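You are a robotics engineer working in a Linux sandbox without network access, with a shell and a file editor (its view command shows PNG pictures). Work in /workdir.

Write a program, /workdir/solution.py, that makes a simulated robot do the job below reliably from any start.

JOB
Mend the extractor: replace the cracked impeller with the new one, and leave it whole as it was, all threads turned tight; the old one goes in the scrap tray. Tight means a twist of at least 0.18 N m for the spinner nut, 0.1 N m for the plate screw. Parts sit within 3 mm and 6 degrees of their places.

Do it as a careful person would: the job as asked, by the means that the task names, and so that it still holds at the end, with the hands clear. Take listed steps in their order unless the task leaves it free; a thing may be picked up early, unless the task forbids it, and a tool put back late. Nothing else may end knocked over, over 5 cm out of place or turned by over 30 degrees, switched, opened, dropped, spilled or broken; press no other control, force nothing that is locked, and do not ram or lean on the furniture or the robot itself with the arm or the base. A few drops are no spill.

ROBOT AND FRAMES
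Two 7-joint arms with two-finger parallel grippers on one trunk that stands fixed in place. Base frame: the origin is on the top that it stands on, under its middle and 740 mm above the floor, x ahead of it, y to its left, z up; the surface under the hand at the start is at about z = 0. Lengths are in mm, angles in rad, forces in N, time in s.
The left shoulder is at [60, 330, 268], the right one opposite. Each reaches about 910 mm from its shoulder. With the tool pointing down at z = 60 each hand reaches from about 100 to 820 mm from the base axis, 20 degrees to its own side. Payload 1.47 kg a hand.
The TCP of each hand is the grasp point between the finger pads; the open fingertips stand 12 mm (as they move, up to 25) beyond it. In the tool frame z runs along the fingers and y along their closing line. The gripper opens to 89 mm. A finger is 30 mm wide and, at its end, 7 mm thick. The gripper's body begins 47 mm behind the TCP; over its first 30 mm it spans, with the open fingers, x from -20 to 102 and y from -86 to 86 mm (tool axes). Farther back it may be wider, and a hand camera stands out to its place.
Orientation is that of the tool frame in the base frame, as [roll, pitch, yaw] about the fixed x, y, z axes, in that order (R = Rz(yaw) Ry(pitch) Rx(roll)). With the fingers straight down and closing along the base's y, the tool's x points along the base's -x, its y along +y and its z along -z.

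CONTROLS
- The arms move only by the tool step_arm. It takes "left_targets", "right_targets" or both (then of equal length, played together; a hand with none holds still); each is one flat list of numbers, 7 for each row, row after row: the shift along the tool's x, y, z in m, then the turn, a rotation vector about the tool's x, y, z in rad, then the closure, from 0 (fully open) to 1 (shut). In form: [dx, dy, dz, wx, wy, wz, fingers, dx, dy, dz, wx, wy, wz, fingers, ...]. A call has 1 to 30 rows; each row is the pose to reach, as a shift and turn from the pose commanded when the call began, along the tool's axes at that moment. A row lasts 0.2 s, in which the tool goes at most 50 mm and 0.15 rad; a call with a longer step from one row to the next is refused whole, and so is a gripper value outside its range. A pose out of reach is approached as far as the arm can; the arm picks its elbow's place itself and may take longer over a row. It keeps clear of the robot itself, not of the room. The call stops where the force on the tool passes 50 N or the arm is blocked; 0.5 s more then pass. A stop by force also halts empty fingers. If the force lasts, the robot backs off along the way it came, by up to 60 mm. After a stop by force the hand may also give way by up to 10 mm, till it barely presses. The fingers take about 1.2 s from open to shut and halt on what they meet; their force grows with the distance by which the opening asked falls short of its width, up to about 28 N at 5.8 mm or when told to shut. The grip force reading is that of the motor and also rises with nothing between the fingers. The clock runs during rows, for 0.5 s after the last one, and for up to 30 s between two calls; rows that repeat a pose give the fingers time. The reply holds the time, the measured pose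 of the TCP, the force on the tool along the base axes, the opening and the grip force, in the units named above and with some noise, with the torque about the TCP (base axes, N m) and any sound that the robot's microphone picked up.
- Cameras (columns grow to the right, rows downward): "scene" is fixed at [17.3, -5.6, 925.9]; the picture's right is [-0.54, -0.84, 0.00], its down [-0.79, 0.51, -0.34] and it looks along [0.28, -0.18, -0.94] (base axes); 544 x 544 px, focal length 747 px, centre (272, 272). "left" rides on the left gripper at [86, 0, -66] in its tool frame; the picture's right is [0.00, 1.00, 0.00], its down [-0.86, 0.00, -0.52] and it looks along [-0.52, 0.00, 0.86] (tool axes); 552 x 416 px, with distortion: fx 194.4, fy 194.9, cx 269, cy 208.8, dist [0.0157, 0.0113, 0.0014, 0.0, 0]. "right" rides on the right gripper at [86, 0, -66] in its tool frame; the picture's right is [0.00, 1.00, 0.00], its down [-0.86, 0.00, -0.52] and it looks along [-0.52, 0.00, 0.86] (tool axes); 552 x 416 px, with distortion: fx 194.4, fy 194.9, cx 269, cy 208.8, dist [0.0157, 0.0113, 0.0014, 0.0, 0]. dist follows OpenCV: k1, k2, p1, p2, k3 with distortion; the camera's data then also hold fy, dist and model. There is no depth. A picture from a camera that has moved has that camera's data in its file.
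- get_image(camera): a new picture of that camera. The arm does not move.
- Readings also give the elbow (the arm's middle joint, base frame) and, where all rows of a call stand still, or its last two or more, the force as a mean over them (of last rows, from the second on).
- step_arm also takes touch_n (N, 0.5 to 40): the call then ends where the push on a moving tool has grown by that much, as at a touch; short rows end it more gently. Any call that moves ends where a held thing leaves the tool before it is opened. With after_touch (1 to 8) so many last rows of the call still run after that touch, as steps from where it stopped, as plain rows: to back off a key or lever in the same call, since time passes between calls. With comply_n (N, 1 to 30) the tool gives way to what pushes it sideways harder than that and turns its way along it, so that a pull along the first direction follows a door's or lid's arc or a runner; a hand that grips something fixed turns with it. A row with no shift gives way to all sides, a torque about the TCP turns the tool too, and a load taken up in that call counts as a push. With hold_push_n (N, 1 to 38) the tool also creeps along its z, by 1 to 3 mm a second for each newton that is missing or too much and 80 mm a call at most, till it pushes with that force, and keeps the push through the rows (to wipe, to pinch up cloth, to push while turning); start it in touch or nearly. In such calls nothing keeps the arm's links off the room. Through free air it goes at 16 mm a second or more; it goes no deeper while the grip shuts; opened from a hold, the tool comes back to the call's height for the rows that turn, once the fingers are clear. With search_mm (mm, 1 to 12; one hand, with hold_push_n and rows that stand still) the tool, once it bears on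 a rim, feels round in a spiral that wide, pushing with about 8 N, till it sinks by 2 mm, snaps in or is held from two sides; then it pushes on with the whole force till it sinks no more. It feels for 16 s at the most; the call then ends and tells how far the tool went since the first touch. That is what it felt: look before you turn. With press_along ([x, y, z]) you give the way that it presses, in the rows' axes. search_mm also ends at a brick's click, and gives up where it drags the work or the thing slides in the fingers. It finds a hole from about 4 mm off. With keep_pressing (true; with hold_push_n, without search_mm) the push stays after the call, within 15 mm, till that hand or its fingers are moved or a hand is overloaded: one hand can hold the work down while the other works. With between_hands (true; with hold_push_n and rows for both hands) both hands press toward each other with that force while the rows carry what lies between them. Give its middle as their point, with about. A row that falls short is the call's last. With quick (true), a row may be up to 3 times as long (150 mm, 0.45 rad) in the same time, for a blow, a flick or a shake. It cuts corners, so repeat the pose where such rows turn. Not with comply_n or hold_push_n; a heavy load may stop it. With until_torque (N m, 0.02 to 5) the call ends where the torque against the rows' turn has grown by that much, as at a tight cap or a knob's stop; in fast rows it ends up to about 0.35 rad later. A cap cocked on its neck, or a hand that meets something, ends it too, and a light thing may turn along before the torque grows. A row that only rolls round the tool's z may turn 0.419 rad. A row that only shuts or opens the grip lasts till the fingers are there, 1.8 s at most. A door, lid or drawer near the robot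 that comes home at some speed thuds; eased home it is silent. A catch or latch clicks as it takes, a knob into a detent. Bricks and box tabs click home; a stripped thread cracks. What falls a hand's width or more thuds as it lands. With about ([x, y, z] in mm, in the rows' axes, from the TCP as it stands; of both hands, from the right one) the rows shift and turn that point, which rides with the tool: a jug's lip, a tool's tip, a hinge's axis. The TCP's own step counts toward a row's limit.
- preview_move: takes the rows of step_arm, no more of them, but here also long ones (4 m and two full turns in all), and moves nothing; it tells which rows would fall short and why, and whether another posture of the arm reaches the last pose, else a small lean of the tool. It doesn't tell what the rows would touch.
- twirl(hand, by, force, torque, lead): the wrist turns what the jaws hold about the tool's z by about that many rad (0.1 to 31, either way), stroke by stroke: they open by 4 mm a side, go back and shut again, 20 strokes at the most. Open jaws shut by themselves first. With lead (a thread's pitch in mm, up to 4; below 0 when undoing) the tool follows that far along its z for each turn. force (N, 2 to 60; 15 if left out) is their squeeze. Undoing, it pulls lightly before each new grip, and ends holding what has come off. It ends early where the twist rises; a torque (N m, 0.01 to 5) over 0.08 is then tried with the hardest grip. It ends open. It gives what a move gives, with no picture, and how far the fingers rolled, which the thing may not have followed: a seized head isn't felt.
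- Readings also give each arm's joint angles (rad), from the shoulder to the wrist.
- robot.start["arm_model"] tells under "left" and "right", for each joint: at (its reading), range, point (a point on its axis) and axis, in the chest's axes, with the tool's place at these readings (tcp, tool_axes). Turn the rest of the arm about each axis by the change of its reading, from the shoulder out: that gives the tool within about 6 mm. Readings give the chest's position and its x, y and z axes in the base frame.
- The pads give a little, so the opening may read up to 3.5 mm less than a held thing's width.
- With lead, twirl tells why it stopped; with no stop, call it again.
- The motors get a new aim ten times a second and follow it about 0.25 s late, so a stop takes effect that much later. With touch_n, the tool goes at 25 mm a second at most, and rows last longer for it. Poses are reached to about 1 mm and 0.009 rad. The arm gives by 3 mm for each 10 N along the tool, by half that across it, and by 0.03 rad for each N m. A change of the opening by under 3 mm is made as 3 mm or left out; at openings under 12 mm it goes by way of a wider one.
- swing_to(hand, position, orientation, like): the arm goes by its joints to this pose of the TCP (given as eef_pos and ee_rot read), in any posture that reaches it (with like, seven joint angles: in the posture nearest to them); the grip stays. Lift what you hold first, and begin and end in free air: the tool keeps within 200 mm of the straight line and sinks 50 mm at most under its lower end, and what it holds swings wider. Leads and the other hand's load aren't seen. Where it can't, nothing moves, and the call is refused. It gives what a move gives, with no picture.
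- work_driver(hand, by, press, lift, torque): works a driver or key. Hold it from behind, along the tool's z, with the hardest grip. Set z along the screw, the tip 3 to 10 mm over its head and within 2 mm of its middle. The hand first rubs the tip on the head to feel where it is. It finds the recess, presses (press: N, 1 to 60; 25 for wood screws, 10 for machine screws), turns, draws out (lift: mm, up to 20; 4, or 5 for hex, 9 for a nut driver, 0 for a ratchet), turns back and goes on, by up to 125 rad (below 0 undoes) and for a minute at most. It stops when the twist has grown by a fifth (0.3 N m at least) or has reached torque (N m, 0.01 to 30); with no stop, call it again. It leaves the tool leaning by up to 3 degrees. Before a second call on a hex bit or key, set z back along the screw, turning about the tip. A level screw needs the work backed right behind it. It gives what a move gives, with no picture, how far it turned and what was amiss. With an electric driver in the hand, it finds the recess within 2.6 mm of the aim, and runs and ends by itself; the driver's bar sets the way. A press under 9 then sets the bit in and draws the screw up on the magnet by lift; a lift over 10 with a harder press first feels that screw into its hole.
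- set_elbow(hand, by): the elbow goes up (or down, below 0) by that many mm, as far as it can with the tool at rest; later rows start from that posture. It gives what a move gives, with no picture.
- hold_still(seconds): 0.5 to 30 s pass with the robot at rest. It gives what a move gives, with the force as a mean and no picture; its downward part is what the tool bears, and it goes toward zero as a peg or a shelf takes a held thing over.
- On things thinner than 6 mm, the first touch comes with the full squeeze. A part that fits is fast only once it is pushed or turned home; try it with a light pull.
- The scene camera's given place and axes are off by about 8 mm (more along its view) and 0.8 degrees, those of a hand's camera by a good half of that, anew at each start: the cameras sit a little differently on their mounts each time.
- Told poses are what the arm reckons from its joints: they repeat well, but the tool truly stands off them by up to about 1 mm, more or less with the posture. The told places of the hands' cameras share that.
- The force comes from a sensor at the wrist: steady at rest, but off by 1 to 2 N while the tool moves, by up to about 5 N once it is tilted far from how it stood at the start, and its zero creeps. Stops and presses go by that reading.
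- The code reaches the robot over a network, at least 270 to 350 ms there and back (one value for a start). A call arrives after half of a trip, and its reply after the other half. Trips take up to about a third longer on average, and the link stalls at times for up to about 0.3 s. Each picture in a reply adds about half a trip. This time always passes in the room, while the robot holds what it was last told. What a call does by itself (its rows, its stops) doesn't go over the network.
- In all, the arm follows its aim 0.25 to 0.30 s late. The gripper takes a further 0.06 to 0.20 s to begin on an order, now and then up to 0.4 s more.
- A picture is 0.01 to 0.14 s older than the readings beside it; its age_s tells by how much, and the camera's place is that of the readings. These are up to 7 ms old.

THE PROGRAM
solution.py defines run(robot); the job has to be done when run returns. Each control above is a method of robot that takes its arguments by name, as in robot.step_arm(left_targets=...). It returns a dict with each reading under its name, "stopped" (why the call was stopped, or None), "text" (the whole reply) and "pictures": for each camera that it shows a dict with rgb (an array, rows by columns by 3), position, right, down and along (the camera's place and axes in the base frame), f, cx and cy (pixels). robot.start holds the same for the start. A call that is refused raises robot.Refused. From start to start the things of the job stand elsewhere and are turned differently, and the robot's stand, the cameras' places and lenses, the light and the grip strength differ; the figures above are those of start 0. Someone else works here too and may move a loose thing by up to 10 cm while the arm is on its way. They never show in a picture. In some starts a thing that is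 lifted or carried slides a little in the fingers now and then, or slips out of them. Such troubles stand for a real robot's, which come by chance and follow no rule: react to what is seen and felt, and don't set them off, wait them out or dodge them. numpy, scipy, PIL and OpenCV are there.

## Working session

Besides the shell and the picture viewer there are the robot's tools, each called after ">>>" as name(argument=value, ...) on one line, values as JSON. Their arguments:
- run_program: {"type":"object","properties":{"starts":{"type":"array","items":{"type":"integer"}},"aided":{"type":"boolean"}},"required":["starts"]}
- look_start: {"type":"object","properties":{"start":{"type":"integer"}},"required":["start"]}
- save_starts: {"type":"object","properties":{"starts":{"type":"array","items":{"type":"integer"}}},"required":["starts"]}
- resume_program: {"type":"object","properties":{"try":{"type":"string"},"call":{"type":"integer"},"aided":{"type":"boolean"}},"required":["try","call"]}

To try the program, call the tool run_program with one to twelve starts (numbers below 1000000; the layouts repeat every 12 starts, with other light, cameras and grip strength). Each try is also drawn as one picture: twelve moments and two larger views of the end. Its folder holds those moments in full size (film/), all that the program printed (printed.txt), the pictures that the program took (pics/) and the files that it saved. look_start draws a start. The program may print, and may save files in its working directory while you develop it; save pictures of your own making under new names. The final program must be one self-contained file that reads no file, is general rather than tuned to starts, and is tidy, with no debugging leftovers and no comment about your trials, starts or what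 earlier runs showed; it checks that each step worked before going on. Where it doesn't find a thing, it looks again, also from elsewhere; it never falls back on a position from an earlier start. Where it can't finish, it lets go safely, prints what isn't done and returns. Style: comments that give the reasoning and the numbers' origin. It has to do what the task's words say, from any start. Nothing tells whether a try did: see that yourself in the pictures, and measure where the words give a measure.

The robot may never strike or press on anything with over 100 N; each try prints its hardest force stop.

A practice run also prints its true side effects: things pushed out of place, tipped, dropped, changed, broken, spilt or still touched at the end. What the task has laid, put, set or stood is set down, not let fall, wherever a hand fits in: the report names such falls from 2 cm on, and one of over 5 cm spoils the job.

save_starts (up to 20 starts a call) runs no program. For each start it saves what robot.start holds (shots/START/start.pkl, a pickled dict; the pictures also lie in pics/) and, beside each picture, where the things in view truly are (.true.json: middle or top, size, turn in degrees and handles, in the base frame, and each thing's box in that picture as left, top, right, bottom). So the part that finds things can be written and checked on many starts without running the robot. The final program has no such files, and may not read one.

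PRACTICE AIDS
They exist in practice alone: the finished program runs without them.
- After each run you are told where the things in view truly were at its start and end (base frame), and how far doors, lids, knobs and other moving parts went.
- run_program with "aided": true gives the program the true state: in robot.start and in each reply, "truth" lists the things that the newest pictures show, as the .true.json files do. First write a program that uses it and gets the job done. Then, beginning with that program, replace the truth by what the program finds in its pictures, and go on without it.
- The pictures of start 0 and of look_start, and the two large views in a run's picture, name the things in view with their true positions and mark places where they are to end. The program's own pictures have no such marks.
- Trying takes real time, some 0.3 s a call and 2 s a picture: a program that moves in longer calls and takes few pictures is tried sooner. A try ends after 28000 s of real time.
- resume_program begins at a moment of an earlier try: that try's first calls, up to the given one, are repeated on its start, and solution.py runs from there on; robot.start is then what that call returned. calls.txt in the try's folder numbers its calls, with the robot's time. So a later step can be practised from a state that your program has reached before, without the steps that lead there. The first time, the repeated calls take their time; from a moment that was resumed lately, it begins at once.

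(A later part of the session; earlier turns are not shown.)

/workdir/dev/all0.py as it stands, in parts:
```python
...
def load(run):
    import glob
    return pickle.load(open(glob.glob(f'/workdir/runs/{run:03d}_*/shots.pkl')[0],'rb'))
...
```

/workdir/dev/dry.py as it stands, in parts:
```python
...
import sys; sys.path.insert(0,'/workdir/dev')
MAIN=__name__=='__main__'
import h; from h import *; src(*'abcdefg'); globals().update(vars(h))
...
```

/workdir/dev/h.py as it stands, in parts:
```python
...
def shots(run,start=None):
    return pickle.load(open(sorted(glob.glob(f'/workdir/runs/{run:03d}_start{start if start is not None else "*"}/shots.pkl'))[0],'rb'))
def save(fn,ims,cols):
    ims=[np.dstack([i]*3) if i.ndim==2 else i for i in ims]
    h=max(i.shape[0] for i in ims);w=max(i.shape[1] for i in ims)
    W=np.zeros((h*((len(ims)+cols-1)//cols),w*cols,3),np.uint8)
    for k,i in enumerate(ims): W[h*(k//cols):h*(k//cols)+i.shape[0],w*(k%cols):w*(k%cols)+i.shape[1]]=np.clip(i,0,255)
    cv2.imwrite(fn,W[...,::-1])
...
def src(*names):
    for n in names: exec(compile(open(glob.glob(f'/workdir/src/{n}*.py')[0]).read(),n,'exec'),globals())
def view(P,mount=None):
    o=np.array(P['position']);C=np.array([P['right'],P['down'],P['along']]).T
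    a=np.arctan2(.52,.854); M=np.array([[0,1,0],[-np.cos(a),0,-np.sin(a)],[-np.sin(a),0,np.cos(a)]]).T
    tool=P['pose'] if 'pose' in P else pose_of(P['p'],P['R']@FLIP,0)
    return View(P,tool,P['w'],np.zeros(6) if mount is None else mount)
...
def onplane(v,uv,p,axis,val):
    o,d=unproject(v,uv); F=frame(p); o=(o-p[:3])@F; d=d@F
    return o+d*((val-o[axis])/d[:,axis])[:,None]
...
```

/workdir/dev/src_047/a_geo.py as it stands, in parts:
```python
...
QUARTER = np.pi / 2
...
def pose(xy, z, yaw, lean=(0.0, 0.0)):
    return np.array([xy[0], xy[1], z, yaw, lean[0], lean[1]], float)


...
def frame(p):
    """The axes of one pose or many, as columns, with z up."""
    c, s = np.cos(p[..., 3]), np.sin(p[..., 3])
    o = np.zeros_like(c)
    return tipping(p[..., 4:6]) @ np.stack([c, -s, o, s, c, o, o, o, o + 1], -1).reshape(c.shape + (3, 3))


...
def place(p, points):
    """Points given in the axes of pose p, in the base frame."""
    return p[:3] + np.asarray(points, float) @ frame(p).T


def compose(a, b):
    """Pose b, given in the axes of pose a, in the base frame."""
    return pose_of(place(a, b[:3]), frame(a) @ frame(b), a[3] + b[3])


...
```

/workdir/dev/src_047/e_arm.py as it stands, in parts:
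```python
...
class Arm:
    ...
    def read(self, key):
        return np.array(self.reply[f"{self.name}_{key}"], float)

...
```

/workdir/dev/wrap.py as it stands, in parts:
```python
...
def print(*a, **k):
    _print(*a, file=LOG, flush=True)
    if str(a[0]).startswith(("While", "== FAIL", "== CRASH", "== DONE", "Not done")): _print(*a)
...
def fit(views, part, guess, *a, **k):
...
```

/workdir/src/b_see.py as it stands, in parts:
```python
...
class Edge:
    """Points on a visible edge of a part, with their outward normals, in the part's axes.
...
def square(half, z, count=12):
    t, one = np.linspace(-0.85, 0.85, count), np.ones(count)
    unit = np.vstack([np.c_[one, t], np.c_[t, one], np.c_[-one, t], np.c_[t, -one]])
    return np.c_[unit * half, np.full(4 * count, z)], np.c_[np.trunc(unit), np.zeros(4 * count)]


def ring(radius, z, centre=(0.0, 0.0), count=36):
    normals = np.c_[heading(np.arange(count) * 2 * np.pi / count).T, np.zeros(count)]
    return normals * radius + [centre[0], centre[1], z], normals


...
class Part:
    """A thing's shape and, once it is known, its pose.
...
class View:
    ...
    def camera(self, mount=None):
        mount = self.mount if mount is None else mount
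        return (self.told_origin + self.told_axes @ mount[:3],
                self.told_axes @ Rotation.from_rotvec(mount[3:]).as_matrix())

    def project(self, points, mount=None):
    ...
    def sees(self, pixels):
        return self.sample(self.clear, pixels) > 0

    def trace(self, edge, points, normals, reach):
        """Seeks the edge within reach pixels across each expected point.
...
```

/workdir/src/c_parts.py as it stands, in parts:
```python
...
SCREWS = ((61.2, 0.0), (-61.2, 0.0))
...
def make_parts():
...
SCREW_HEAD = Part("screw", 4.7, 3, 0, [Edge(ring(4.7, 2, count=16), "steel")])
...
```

View /workdir/v1.png

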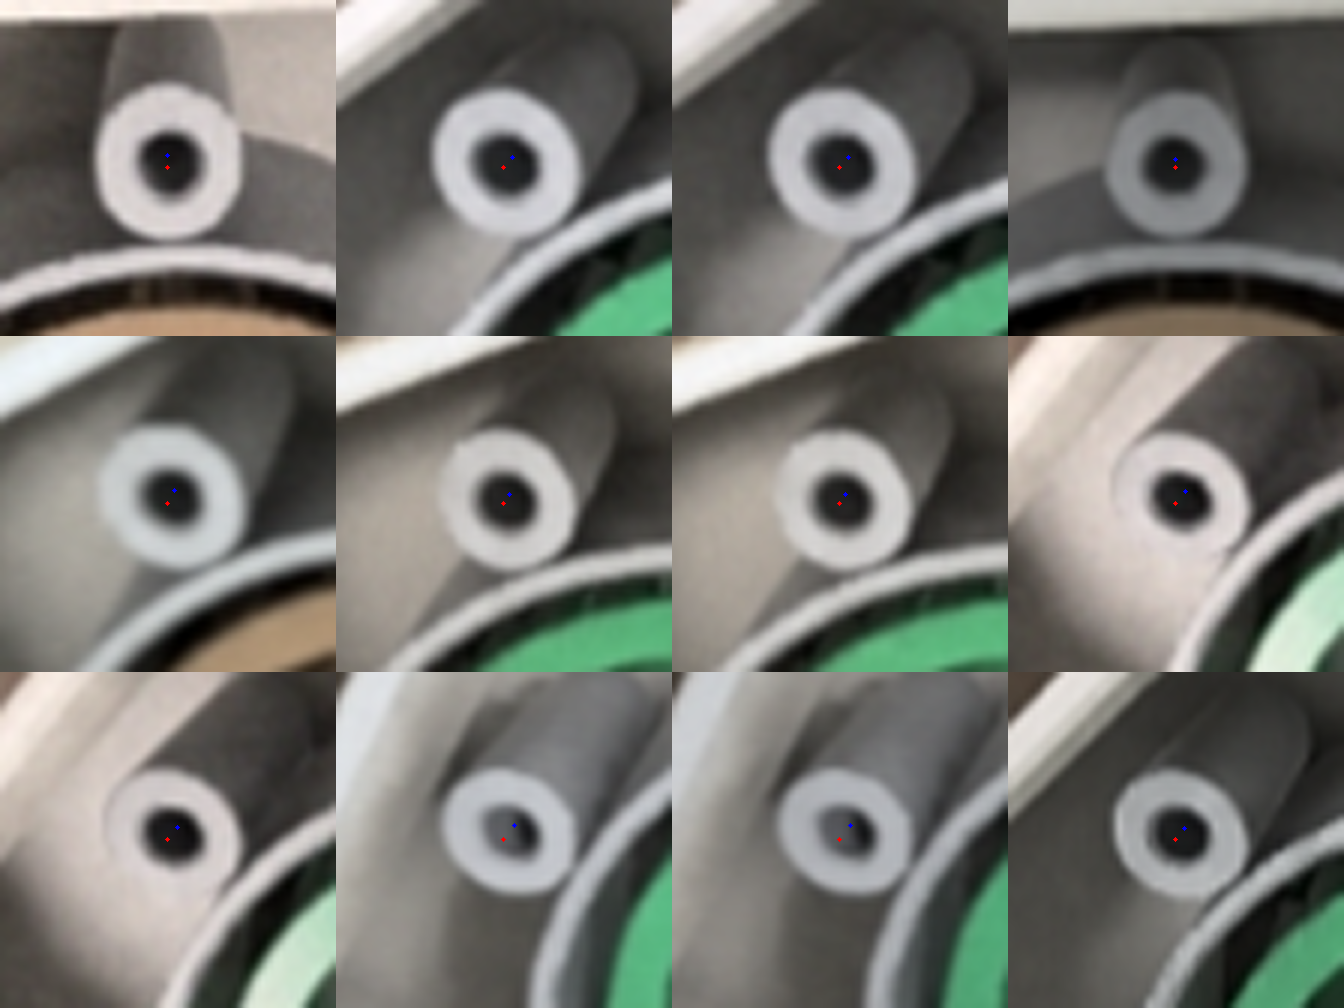

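```bash
cd /workdir; cat > dev/e83.py <<'P'
exec(open('dev/h.py').read()); src('a','b','c')
import pickle
rows=[]
boss=Part("boss",7,0,0,[Edge(ring(7,0,count=24),"white")]); hole=Part("hole",3,0,0,[Edge(ring(3,0,count=16),"dark")])
housing=make_parts()[0]
for s in (157,158,159,160,161,162,163,164,165,166,167):
    S=shots(48,s); snaps=pickle.load(open(f'/workdir/runs/048_start{s}/snaps.pkl','rb'))
    H=pickle.loads(snaps[9][1])['parts']['housing']
    for k,P in enumerate(S):
        if P['step'] in (4,5,6,7,8) and P['load'] in (None,'nut'):
            v=view(P,P['mount'])
            if np.linalg.norm(H[:3]-v.camera()[0])>260: continue
            H2,sh=fit([v],housing,H)
            if sh<0.85: continue
            for sc in SCREWS:
                p=compose(H2,pose(sc,50,0)); c=v.project(p[:3])
                if v.sees(c[None])[0]:
                    q,a=fit([v],hole,p,np.array([3,3,0,0,0,0]),4)
                    if a>0.8:
                        eye=(v.camera()[0]-p[:3])@frame(H2); off=(q-p)[:3]@frame(H2)
                        r=[]
                        for part in (hole,boss):
                            e=part.edges[0]; f,ac,vis,ok=v.trace(e,place(q,e.points),e.normals@frame(q).T,3)
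                            w=onplane(v,f[ok],q,2,0) if ok.sum()>8 else np.full((1,3),np.nan); r.append(np.median(np.hypot(w[:,0],w[:,1])))
                        rows.append([np.sign(sc[0]),eye[0]/eye[2],eye[1]/eye[2],off[0],off[1],*r])
R=np.array(rows); print(len(R),'radii',np.nanmedian(R[:,5:],0))
# seen offset = dr*sign - dz*slope
A=np.vstack([np.c_[R[:,0],-R[:,1]],np.c_[0*R[:,0],-R[:,2]]]); b=np.r_[R[:,3],R[:,4]]
x=np.linalg.lstsq(A,b,rcond=None)[0]; print('dr, dz',x,'res',np.std(A@x-b))
P
python3 dev/e83.py; cat > dev/e84.py <<'P'
exec(open('dev/h.py').read()); src('a','b','c')
for run,starts in ((39,range(72,84)),(42,range(96,108)),(45,range(120,132)),(46,range(132,144)),(47,range(144,156))):
  for s in starts:
    try: S=shots(run,s)
    except Exception: continue
    out=[];last=None
    for P in S:
        T=P.get('truth') or []
        pl=[t for t in T if t['name']=='inlet plate' and 'centre' in t]; sc=[t for t in T if t['name']=='plate screw' and 'centre' in t]
        if pl and sc and 55<pl[0]['foot_top_z'][0]<62 and pl[0]['tilt']<3:
            for t in sc:
                if 3<t['tilt']<40: out.append('%d:%d/%d'%(pl[0]['foot_top_z'][0],t['foot_top_z'][0],t['tilt']))
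    if out: print(run,s,' '.join(out[:14]))
P
python3 dev/e84.py
```

```text
82 radii [2.97 7.34]
dr, dz [-0.22  0.  ] res 0.1712738957732906
45 120 57:49/21
45 122 61:51/8
45 125 58:49/18
45 126 58:50/7
45 128 61:51/5 58:51/7
45 130 56:50/18
45 131 59:51/5
46 132 59:48/5 56:49/4 56:49/5
46 133 57:49/18
46 134 57:49/21
46 135 59:50/21 56:49/4
46 137 59:50/21 59:50/19 58:50/16
46 139 56:50/16 57:48/16 57:50/15
46 140 57:49/18 60:50/14
46 143 59:50/16 59:49/20
```

```bash
cd /workdir; sed -n 200,300p src/b_see.py; cat > dev/e85.py <<'P'
exec(open('dev/h.py').read()); src('a','b','c')
ims=[]
for s in (159,161,162,164):
    S=shots(48,s)
    L=[P for P in S if P['load']=='plate' and P['step']==8 and 'dip_plate' in P['who']][:2]
    ims.append(cv2.resize(L[s%2]['rgb'],None,fx=1.3,fy=1.3,interpolation=cv2.INTER_CUBIC))
save('v1.png',ims,2)
P
python3 dev/e85.py
```

```text
            out = np.abs(out) - edge.width / 2
        spacing = np.linalg.norm(edge.points[1] - edge.points[0])
        near = (np.abs(out) < band) & (apart < band + edge.width / 2 + spacing / 2)
        image[near] = np.clip(-2 * out[near] / cell, -1, 1)
    used = image != 0
    image[used] -= image[used].mean()
    return image / np.linalg.norm(image), used.astype(np.float32)


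def search(views, part, z, centre, half):
    """The best match for a part that stands at height z, within half of centre: (pose, score).

    Each picture is laid flat at the height of the part's first edge and correlated with the
    stencil. Only a real part lies at the same place in all of them; the leaflet's prints do not.
    """
    level = part.edges[0].points[0, 2]
    edge_list = [e for e in part.edges if abs(e.points[0, 2] - level) < 3]
    cell = float(np.clip(part.half[0] / 18, 1, 2.5 if len(edge_list) > 1 or part.edges[0].width else 4))
    spots = grid(centre, np.add(half, 1.5 * part.half[0]), cell, z + level)
    yaws = np.arange(0, part.period, 0.06) if part.period else [0.0]
    stencils = [stencil(edge_list, yaw, cell) for yaw in yaws]
    used = np.max([u for _, u in stencils], 0)
    scores, turns = [], []
    for view in views:
        pixels = view.project(spots)
        seen = view.sees(pixels)
        flat = view.sample(view.plane(edge_list[0].channel), pixels)
        flat = np.where(seen, flat - np.median(flat[seen]) if seen.any() else 0, 0).astype(np.float32)
        mean, power = (cv2.filter2D(f, -1, used / used.sum()) for f in (flat, flat * flat))
        spread = np.sqrt(np.maximum(power - mean * mean, 0) + 10 ** 2)  # 10: less is no contrast
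        match = np.array([cv2.filter2D(flat, -1, s) / np.sqrt(u.sum()) for s, u in stencils]) / spread
        scores.append(match.max(0))
        turns.append(match.argmax(0))
    # Uncalibrated cameras are off by up to 12 mm each.
    slack = np.ones((2 * int(12 / cell) + 1,) * 2, np.uint8)
    scores = np.array(scores) * np.all(np.abs(spots[..., :2] - centre[:2]) <= half, -1)
    votes = sum(cv2.dilate(np.maximum(s, 0) ** 3, slack) for s in scores)
    scores *= cv2.dilate(np.uint8(votes >= votes.max()), slack)
    k, row, column = np.unravel_index(scores.argmax(), scores.shape)
    return pose(spots[row, column], z, yaws[turns[k][row, column]]), float(scores[k, row, column])


# How far each of a pose's six numbers may be off before a fit (0: it is taken as known).
STANDING = np.array([20, 20, 0, 0.3, 0, 0])
ANY_HEIGHT = np.array([20, 20, 20, 0.3, 0, 0])
FALLEN = np.array([20, 20, 10, 0.3, 0.03, 0.03])
MOUNTING = np.array([5, 5, 5, 0.01, 0.01, 0.01])  # as far as the cameras are said to be off


def fit(views, part, guess, doubt=STANDING, reach=6.0, seems_at=None, about=np.zeros(6)):
    """Fits the part's edges to the pictures: (pose, share of the points in view that agree).

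    doubt is given for the pose about in the part's axes, reach in pixels. Given the pose at which the
    part seems to be in each picture, the mounting error of their camera is fitted too, and stored.
    """
    calibrate = seems_at is not None
    doubt = np.r_[doubt * [1, 1, 1, part.period > 0, 1, 1], MOUNTING * calibrate]
    free = doubt > 0
    now = np.r_[np.zeros(6), views[0].mount]
    pivot, back = compose(guess, about), inverse(about)
    axes = frame(pivot)
    least = 0.3 * sum(len(edge.points) for edge in part.edges)  # a few points prove nothing

    def misses(values):
        trial = now.copy()
        trial[free] = values
        return np.concatenate([
            np.sum((view.project(pivot[:3] + place(trial, points) @ axes.T, trial[6:] if calibrate else None)
                    - found) * across, 1) for view, points, found, across in matches])

    for pixels in (reach, max(0.6 * reach, 3), 3, 2.5):
        matches, in_view = [], 0
        for view, at in zip(views, seems_at or [compose(compose(pivot, now[:6]), back)] * len(views)):
            eye = (view.camera()[0] - at[:3]) @ frame(at)
            rows = []
            for edge in part.edges:
                points = edge.points
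                if edge.foot is not None:
                    outside = np.sum((eye - points) * edge.normals, 1) > 0
                    points = np.where(outside[:, None], edge.foot, points)
                found, across, visible, good = view.trace(edge, place(at, points), edge.normals @ frame(at).T, pixels)
                rows.append((place(back, points[good]), found[good], across[good]))
                in_view += visible.sum()
            matches.append((view, *map(np.vstack, zip(*rows))))
        if sum(len(m[1]) for m in matches) < 8:
            return guess.copy(), 0.0
        soft = 4.0 if seems_at else pixels / 6  # misses beyond this many pixels count ever less
        now[free] = least_squares(lambda v: np.r_[soft * np.arcsinh(misses(v) / soft), v / doubt[free]],
                                  now[free], x_scale=doubt[free], max_nfev=15).x
        seems_at = None
        if calibrate:
            views[0].mount[:] = now[6:]
    agreeing = np.sum(np.abs(misses(now[free])) < 1.2)
    return compose(compose(pivot, now[:6]), back), float(agreeing / max(in_view, least))


def seeming_pose(view, part, near, half):
    """Where a camera that isn't calibrated shows the part, at whatever height: (pose, share)."""
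    guess, _ = max((search([view], part, near[2] + up, near, half) for up in (-10, -5, 0, 5, 10)), key=lambda s: s[1])
    guess[3] = near[3] + wrap(guess[3] - near[3], part.period)
    return fit([view], part, guess, ANY_HEIGHT, 4)
```

View /workdir/v1.png

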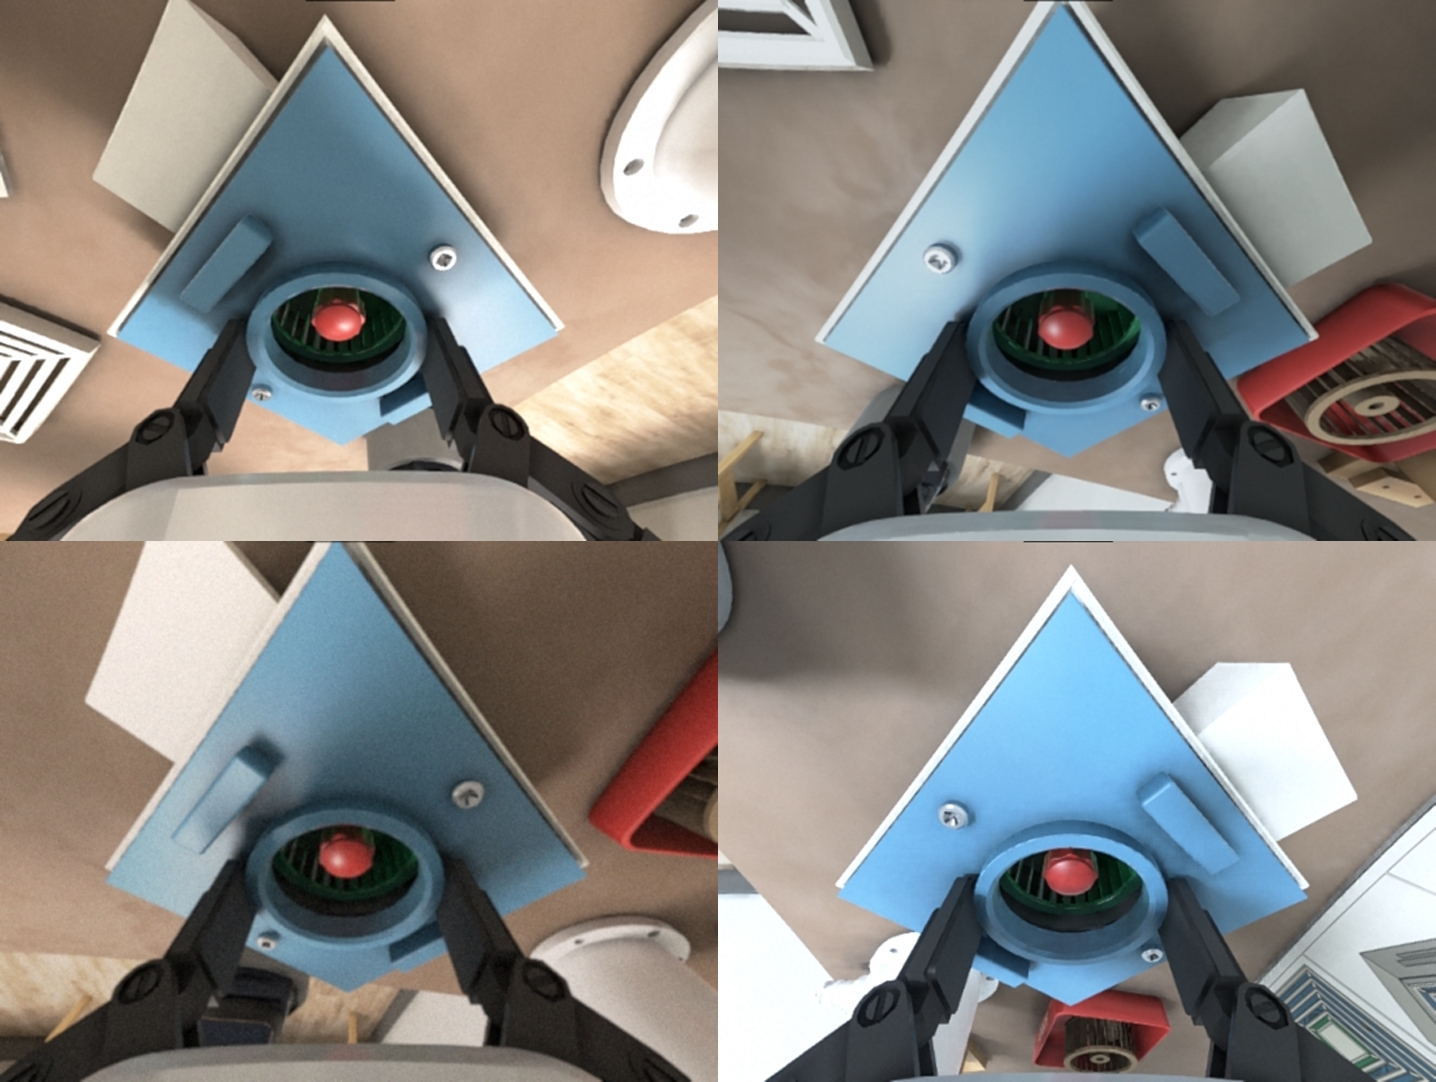

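```bash
cd /workdir; cat > dev/e86.py <<'P'
exec(open('dev/h.py').read()); src('a','b','c')
plate=Part("plate", 75.5, 15, QUARTER, [Edge(square(75, 4, 20), "blue", foot=square(75, 0, 20))])
rim=Part("rim",80,60,QUARTER,[Edge(square(80,0,20),"white")])
def measure(P):
    v=view(P,P['mount']); held=P['held']; g=compose(P['pose'],held)
    p,sh=fit([v],plate,g,np.array([5,5,5,0.03,0.02,0.02]),5)
    eye=(v.camera()[0]-p[:3])@frame(p); res=[]
    for ax in (0,1):
        sg=np.sign(eye[ax]); n=np.zeros(3); n[ax]=sg; t=np.zeros(3); t[1-ax]=1
        s=np.linspace(-45,55,30)*np.sign(eye[1-ax]); o=[]
        for half,z,ch in((75,4,'blue'),(80,60-p[2],'white')):
            pts=n*half+s[:,None]*t+[0,0,z]; e=Edge((pts,np.tile(n,(30,1))),ch)
            f,ac,vis,ok=v.trace(e,place(p,pts),e.normals@frame(p).T,4)
            if ok.sum()<10: o.append((np.nan,np.nan)); continue
            w=onplane(v,f[ok],p,2,z); o.append(np.polyfit(w[:,1-ax],w[:,ax]*sg-half,1))
        d=np.subtract(o[0],o[1]); res+= [d[1]*sg, d[0]*sg*(1 if ax else -1)*61]
    hs=[]
    for sc in SCREWS:
        h0=compose(p,pose((61*np.sign(sc[0]),0),4,0)); q,a=fit([v],SCREW_HEAD,h0,np.array([3,3,0,0,0,0]),5)
        hs.append((np.linalg.norm(h0[:3]-v.camera()[0]),a,((q-h0)[:3]@frame(p))[:2]))
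    hs.sort(key=lambda h:h[0]); S=np.sign(eye[:2])
    return p,sh,np.array([res[0],res[2]])*S,(res[1],res[3]),[(a,o*S) for d,a,o in hs]
if __name__=='__main__':
  for s in range(157,168):
    S=shots(48,s)
    for P in [P for P in S if P['load']=='plate' and P['step']==8 and 'dip_plate' in P['who']][:2]:
        p,sh,off,yaw,hs=measure(P)
        print(s,'z %.1f (%.1f) lean %s sh %.2f'%(p[2],compose(P['pose'],P['held'])[2],np.degrees(p[4:]).round(1),sh),'plate-rim',off,'yaw',np.array(yaw),'near %.1f'%hs[0][0],hs[0][1],'far %.1f'%hs[1][0],hs[1][1])
P
python3 dev/e86.py
```

```text
157 z 62.9 (63.8) lean [-0.4  0.2] sh 0.92 plate-rim [0.94 0.69] yaw [-0.1  -0.08] near 0.6 [-0.75 -0.73] far 0.0 [-0.  0.]
157 z 59.2 (60.0) lean [-0.5  0.3] sh 0.92 plate-rim [0.87 0.84] yaw [0.   0.08] near 0.6 [-0.66 -0.95] far 0.0 [-0.  0.]
158 z 63.7 (63.7) lean [-0.4 -0.1] sh 0.92 plate-rim [0.24 0.22] yaw [-0.34 -0.43] near 0.8 [ 0.4  -1.16] far 0.0 [-0.  0.]
158 z 60.1 (60.2) lean [-0.3 -0. ] sh 0.92 plate-rim [0.38 0.13] yaw [-0.34 -0.39] near 0.8 [ 0.37 -1.15] far 0.0 [-0.  0.]
159 z 64.6 (65.1) lean [0.3 0.3] sh 0.92 plate-rim [ 0.92 -0.51] yaw [-0.13 -0.07] near 0.7 [-1.04 -0.31] far 0.0 [0. 0.]
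159 z 60.5 (61.0) lean [0.3 0.3] sh 0.92 plate-rim [ 0.57 -0.26] yaw [-0.16 -0.07] near 0.7 [-1.01 -0.43] far 0.0 [0. 0.]
160 z 63.1 (64.4) lean [0.  0.1] sh 0.92 plate-rim [-0.25  0.59] yaw [-0.22 -0.04] near 0.6 [0.52 0.03] far 0.0 [-0. -0.]
160 z 59.7 (60.7) lean [-0.  -0.1] sh 0.92 plate-rim [-0.16  0.61] yaw [-0.18 -0.17] near 0.6 [ 0.47 -0.08] far 0.0 [-0. -0.]
161 z 63.4 (64.5) lean [ 0.1 -0. ] sh 0.93 plate-rim [0.41 0.49] yaw [-0.1   0.07] near 0.8 [ 0.24 -2.33] far 0.8 [-0.96 -0.55]
161 z 59.4 (60.2) lean [0.2 0. ] sh 0.93 plate-rim [0.55 0.61] yaw [-0.11  0.13] near 0.8 [ 0.19 -2.28] far 0.8 [-1.3  -0.86]
162 z 63.9 (64.3) lean [ 0.1 -0.4] sh 0.93 plate-rim [-0.2   0.32] yaw [0.19 0.16] near 0.6 [-0.32 -0.72] far 0.8 [-2.38 -2.01]
162 z 60.4 (60.8) lean [ 0.2 -0.3] sh 0.93 plate-rim [-0.36  0.69] yaw [0.1  0.16] near 0.6 [-0.32 -0.8 ] far 1.0 [-2.51 -2.26]
163 z 62.7 (64.0) lean [ 0.2 -0.6] sh 0.92 plate-rim [ 0.58 -0.1 ] yaw [ 0.01 -0.14] near 0.6 [ 0.36 -0.93] far 0.7 [-1.93 -0.99]
163 z 59.4 (60.2) lean [-0.  -0.2] sh 0.92 plate-rim [ 0.59 -0.21] yaw [-0.1  -0.02] near 0.6 [0.57 0.01] far 0.8 [-2.05 -0.76]
164 z 63.5 (64.4) lean [-0.1  0.2] sh 0.92 plate-rim [0.57 0.51] yaw [-0.03 -0.03] near 0.8 [0.21 0.53] far 0.7 [-0.26 -0.13]
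164 z 58.7 (60.0) lean [-0.2  0.1] sh 0.92 plate-rim [0.76 0.77] yaw [-0.03 -0.07] near 0.8 [-0.32 -0.92] far 0.8 [-0.74 -1.11]
165 z 63.3 (64.0) lean [-0.3  0.1] sh 0.93 plate-rim [0.24 0.51] yaw [0.14 0.2 ] near 0.5 [0.67 0.08] far 0.0 [0. 0.]
165 z 59.0 (59.8) lean [-0.2  0.2] sh 0.93 plate-rim [0.25 0.78] yaw [0.15 0.18] near 0.6 [ 0.52 -0.49] far 0.0 [0. 0.]
166 z 63.9 (64.5) lean [0.1 0.2] sh 0.92 plate-rim [ 0.18 -0.01] yaw [-0.28 -0.14] near 0.8 [ 0.77 -1.69] far 0.9 [-0.51 -2.67]
166 z 59.0 (59.7) lean [0.1 0.3] sh 0.92 plate-rim [ 0.66 -0.36] yaw [-0.23 -0.12] near 0.8 [ 0.22 -1.58] far 1.0 [-1.15 -1.38]
167 z 64.1 (65.2) lean [ 0.1 -0.1] sh 0.93 plate-rim [1.17 0.25] yaw [-0.27 -0.17] near 0.6 [ 0.15 -0.45] far 0.7 [-2.21 -1.  ]
167 z 59.3 (60.2) lean [-0.1  0. ] sh 0.93 plate-rim [1.07 0.44] yaw [-0.1   0.03] near 0.6 [ 0.04 -0.35] far 0.7 [-2.67 -1.05]
```

```bash
cd /workdir; grep -vE "search (new|tray)" runs/048_start156/log.txt | sed 's/ F\[.*//' | sed -n 55,130p | cut -c1-120; cat dev/x_seat4.py; cat > dev/e87.py <<'P'
exec(open('dev/h.py').read()); src('a','b','c')
S=shots(48,156); print(len(S))
save('v1.png',[S[k]['rgb'] for k in (0,2,12,13,14,16)],3)
P
python3 dev/e87.py
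```

```text
    search grille (221.1 -179.6 67.7 y79.1 l0.0,0.0) 0.32
    fit[16] grille x1 (219.2 -168.8 50.6 y78.2 l0.0,0.0) share 0.57 moved 3.4 
While finding the things: the right camera's pictures of the grille don't agree.
  #72 t106 l free_hands n1  (310.3 330.0 470.0 y-25.8 l0.1,-0.1)
  #73 t107 r free_hands n1  (273.8 -177.2 239.8 y-54.3 l0.0,0.0)
  #75 t110 r travel n12  (309.5 -330.2 470.0 y25.7 l0.2,-0.0)
  #76 t112 l survey n1  (310.3 330.0 470.0 y-25.8 l0.1,-0.1)
  #77 t112 r survey n1  (309.5 -330.2 469.9 y25.6 l0.2,-0.0)
  #79 t115 l travel n8  (299.8 109.5 390.8 y8.6 l-0.1,0.0)
  #82 t118 l travel n8  (300.3 330.5 390.0 y-25.9 l0.1,0.2)
  #85 t122 r travel n8  (300.5 -109.9 390.0 y-8.5 l-0.2,0.0)
  #88 t125 r travel n8  (299.8 -330.4 390.2 y25.8 l-0.0,0.0)
    search grille (212.5 -177.5 57.7 y79.1 l0.0,0.0) 0.47
While finding the things: the right camera's pictures of the grille don't agree.
  #90 t130 l free_hands n1  (300.4 330.3 390.1 y-25.9 l0.0,0.1)
  #91 t131 r free_hands n1  (299.7 -330.2 390.1 y25.8 l-0.0,0.0)
  #93 t134 l travel n5  (309.9 330.2 469.7 y-25.9 l0.0,0.1)
  #95 t136 r travel n5  (310.2 -330.1 470.3 y25.8 l-0.0,0.0)
  #96 t137 r survey n1  (310.2 -330.1 470.1 y25.8 l-0.0,0.0)
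  #97 t138 l survey n1  (309.8 330.3 469.6 y-25.9 l0.0,0.1)
  #99 t142 r travel n12  (299.6 -110.3 390.0 y-8.7 l-0.1,-0.1)
  #102 t145 r travel n11  (300.3 -330.3 389.8 y25.9 l-0.1,0.0)
  #105 t148 l travel n8  (299.5 109.9 390.3 y8.6 l-0.0,-0.1)
  #108 t152 l travel n8  (300.6 330.3 390.0 y-25.9 l0.2,0.1)
    search grille (212.5 -177.5 57.7 y79.1 l0.0,0.0) 0.46
While finding the things: the left camera's pictures of the grille don't agree.
  #110 t157 l free_hands n1  (300.6 330.4 389.8 y-25.9 l0.2,0.1)
  #111 t158 r free_hands n1  (300.5 -330.2 389.8 y25.8 l-0.1,0.0)
  #113 t160 l travel n5  (310.3 329.8 469.9 y-25.9 l0.2,0.1)
  #115 t162 r travel n5  (309.7 -330.1 469.9 y25.8 l-0.1,0.0)
  #116 t163 l survey n1  (310.2 329.8 469.8 y-25.9 l0.2,0.1)
  #117 t164 r survey n1  (309.7 -330.2 469.8 y25.8 l-0.1,0.0)
  #119 t167 l travel n8  (300.3 109.7 389.3 y8.7 l0.1,0.0)
  #122 t170 l travel n8  (300.5 330.5 390.1 y-25.9 l0.0,0.2)
  #125 t174 r travel n11  (300.0 -109.7 390.5 y-8.6 l-0.1,0.1)
  #128 t178 r travel n13  (300.2 -330.0 390.1 y25.9 l0.2,0.1)
    search grille (212.5 -177.5 57.7 y79.1 l0.0,0.0) 0.48
While finding the things: the right camera's pictures of the grille don't agree.
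  #130 t184 l free_hands n1  (300.4 330.4 390.1 y-25.8 l-0.1,0.2)
  #131 t184 r free_hands n1  (300.3 -330.0 390.0 y25.9 l0.2,0.1)
  #133 t187 r travel n5  (309.8 -330.3 470.3 y25.8 l-0.0,0.1)
  #135 t189 l travel n5  (309.9 330.0 469.4 y-25.8 l0.1,-0.1)
== FAILED finding the things

def XT(arm, tag):
    r = arm.robot.get_image(camera=arm.name); tr = list(r["truth"])
    if sum(t["name"] == "plate screw" for t in tr) < 2: tr += arm.robot.get_image(camera=arm.other.name)["truth"] + arm.robot.get_image(camera="scene")["truth"]
    H = STATE["job"].housing.pose
    sc = sorted({tuple(int(v) for v in ((np.r_[t["centre"]] - H[:3]) @ frame(H)).round()) + (t["tilt"],) for t in tr if t["name"] == "plate screw" and "centre" in t}, reverse=True)
    pl = [(t["centre"][2] - 7, t["tilt"]) for t in tr if t["name"] == "inlet plate" and "centre" in t][:1]
    print("X   %-8s" % tag, sc, pl); return max([s[3] for s in sc] + [0])
def FM(arm):
    H = STATE["job"].housing.pose; M = arm.read("moment") @ frame(H); F = arm.read("ft_force")
    return "%.1f/%.1f/%.2f" % (F[2], np.hypot(*F[:2]), M[1])
def clings(self, arm, level, side, idle):
    if STATE.get("peek"): XT(arm, "dipped")
    out, res = ["idle %.1f now %s:" % (idle, FM(arm))], False
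    for height in np.arange(SCREWS_LAND - 0.6, SCREWS_LAND + 3, 0.6):
        arm.play(arm.carrying(self.rocked(level, side, height))); out.append(FM(arm))
        if idle - arm.push > 1.8: res = True; break
    else: arm.move(arm.carrying(self.rocked(level, side, RIM + 2)), 0.5)
    print("X   side %+d %s" % (side, res), *out); STATE["peek"] = not res
    return res
Job.screw_clings = clings
_square = Job.bring_square
def square_(self, part):
    STATE["peek"] = True
    arm = next((a for a in self.arms if a.load is part), None)
    if not arm: return _square(self, part)
    self.check_load(arm); part.pose = None
    at = at_height(self.housing.pose, 52); at[3] = arm.load_yaw + wrap(at[3] - arm.load_yaw)
    return arm, at + np.r_[RNG.normal(0, 0.45, 2), 0, RNG.normal(0, 0.003), 0, 0]
Job.bring_square = square_
RNG = np.random.default_rng(5)
def xplate(job):
    STATE["job"] = job
    for k in range(9):
        print("X trial", k)
        if job.plate.pose is None: job.plate.pose = pose((900, 0), 300, 0)
        if not job.works("x on", job.put_on_plate): return
        arm = next(a for a in job.arms if np.linalg.norm(a.aim[:2] - job.housing.pose[:2]) < 40)
        if XT(arm, "END") > 12 or k == 8: return
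        arm = job.fetch(job.plate, lambda: (way for way in job.choices(job.plate, lambda _: job.plate.at) if way[0] is arm))
        if k == 3:
            arm.rise(4, 1); level = pose(arm.load_pose(), PLATE_DIPPED, arm.load_pose()[3]); out = []
            for height in np.arange(57, 64, 0.6): arm.play(arm.carrying(job.rocked(level, 1, height))); out.append(FM(arm))
            print("X   yank", *out); XT(arm, "yanked"); arm.move(arm.carrying(at_height(level, 60)), 1)
        arm.rise(66 - arm.load_pose()[2], 1); job.lift(arm, CARRY + 8 if k < 2 else CARRY - 8)
        if k < 2: job.park(arm)
        else: arm.move(arm.carrying(pose(arm.load_pose(), CARRY, arm.load_yaw)))
_steps = Job.steps
Job.steps = lambda self: _steps(self)[:4] + [("xseat", lambda: xplate(self))]
_attempt = Job.attempt
Job.attempt = lambda self, name, step: self.works(name, step) if name == "xseat" else _attempt(self, name, step)
29
```

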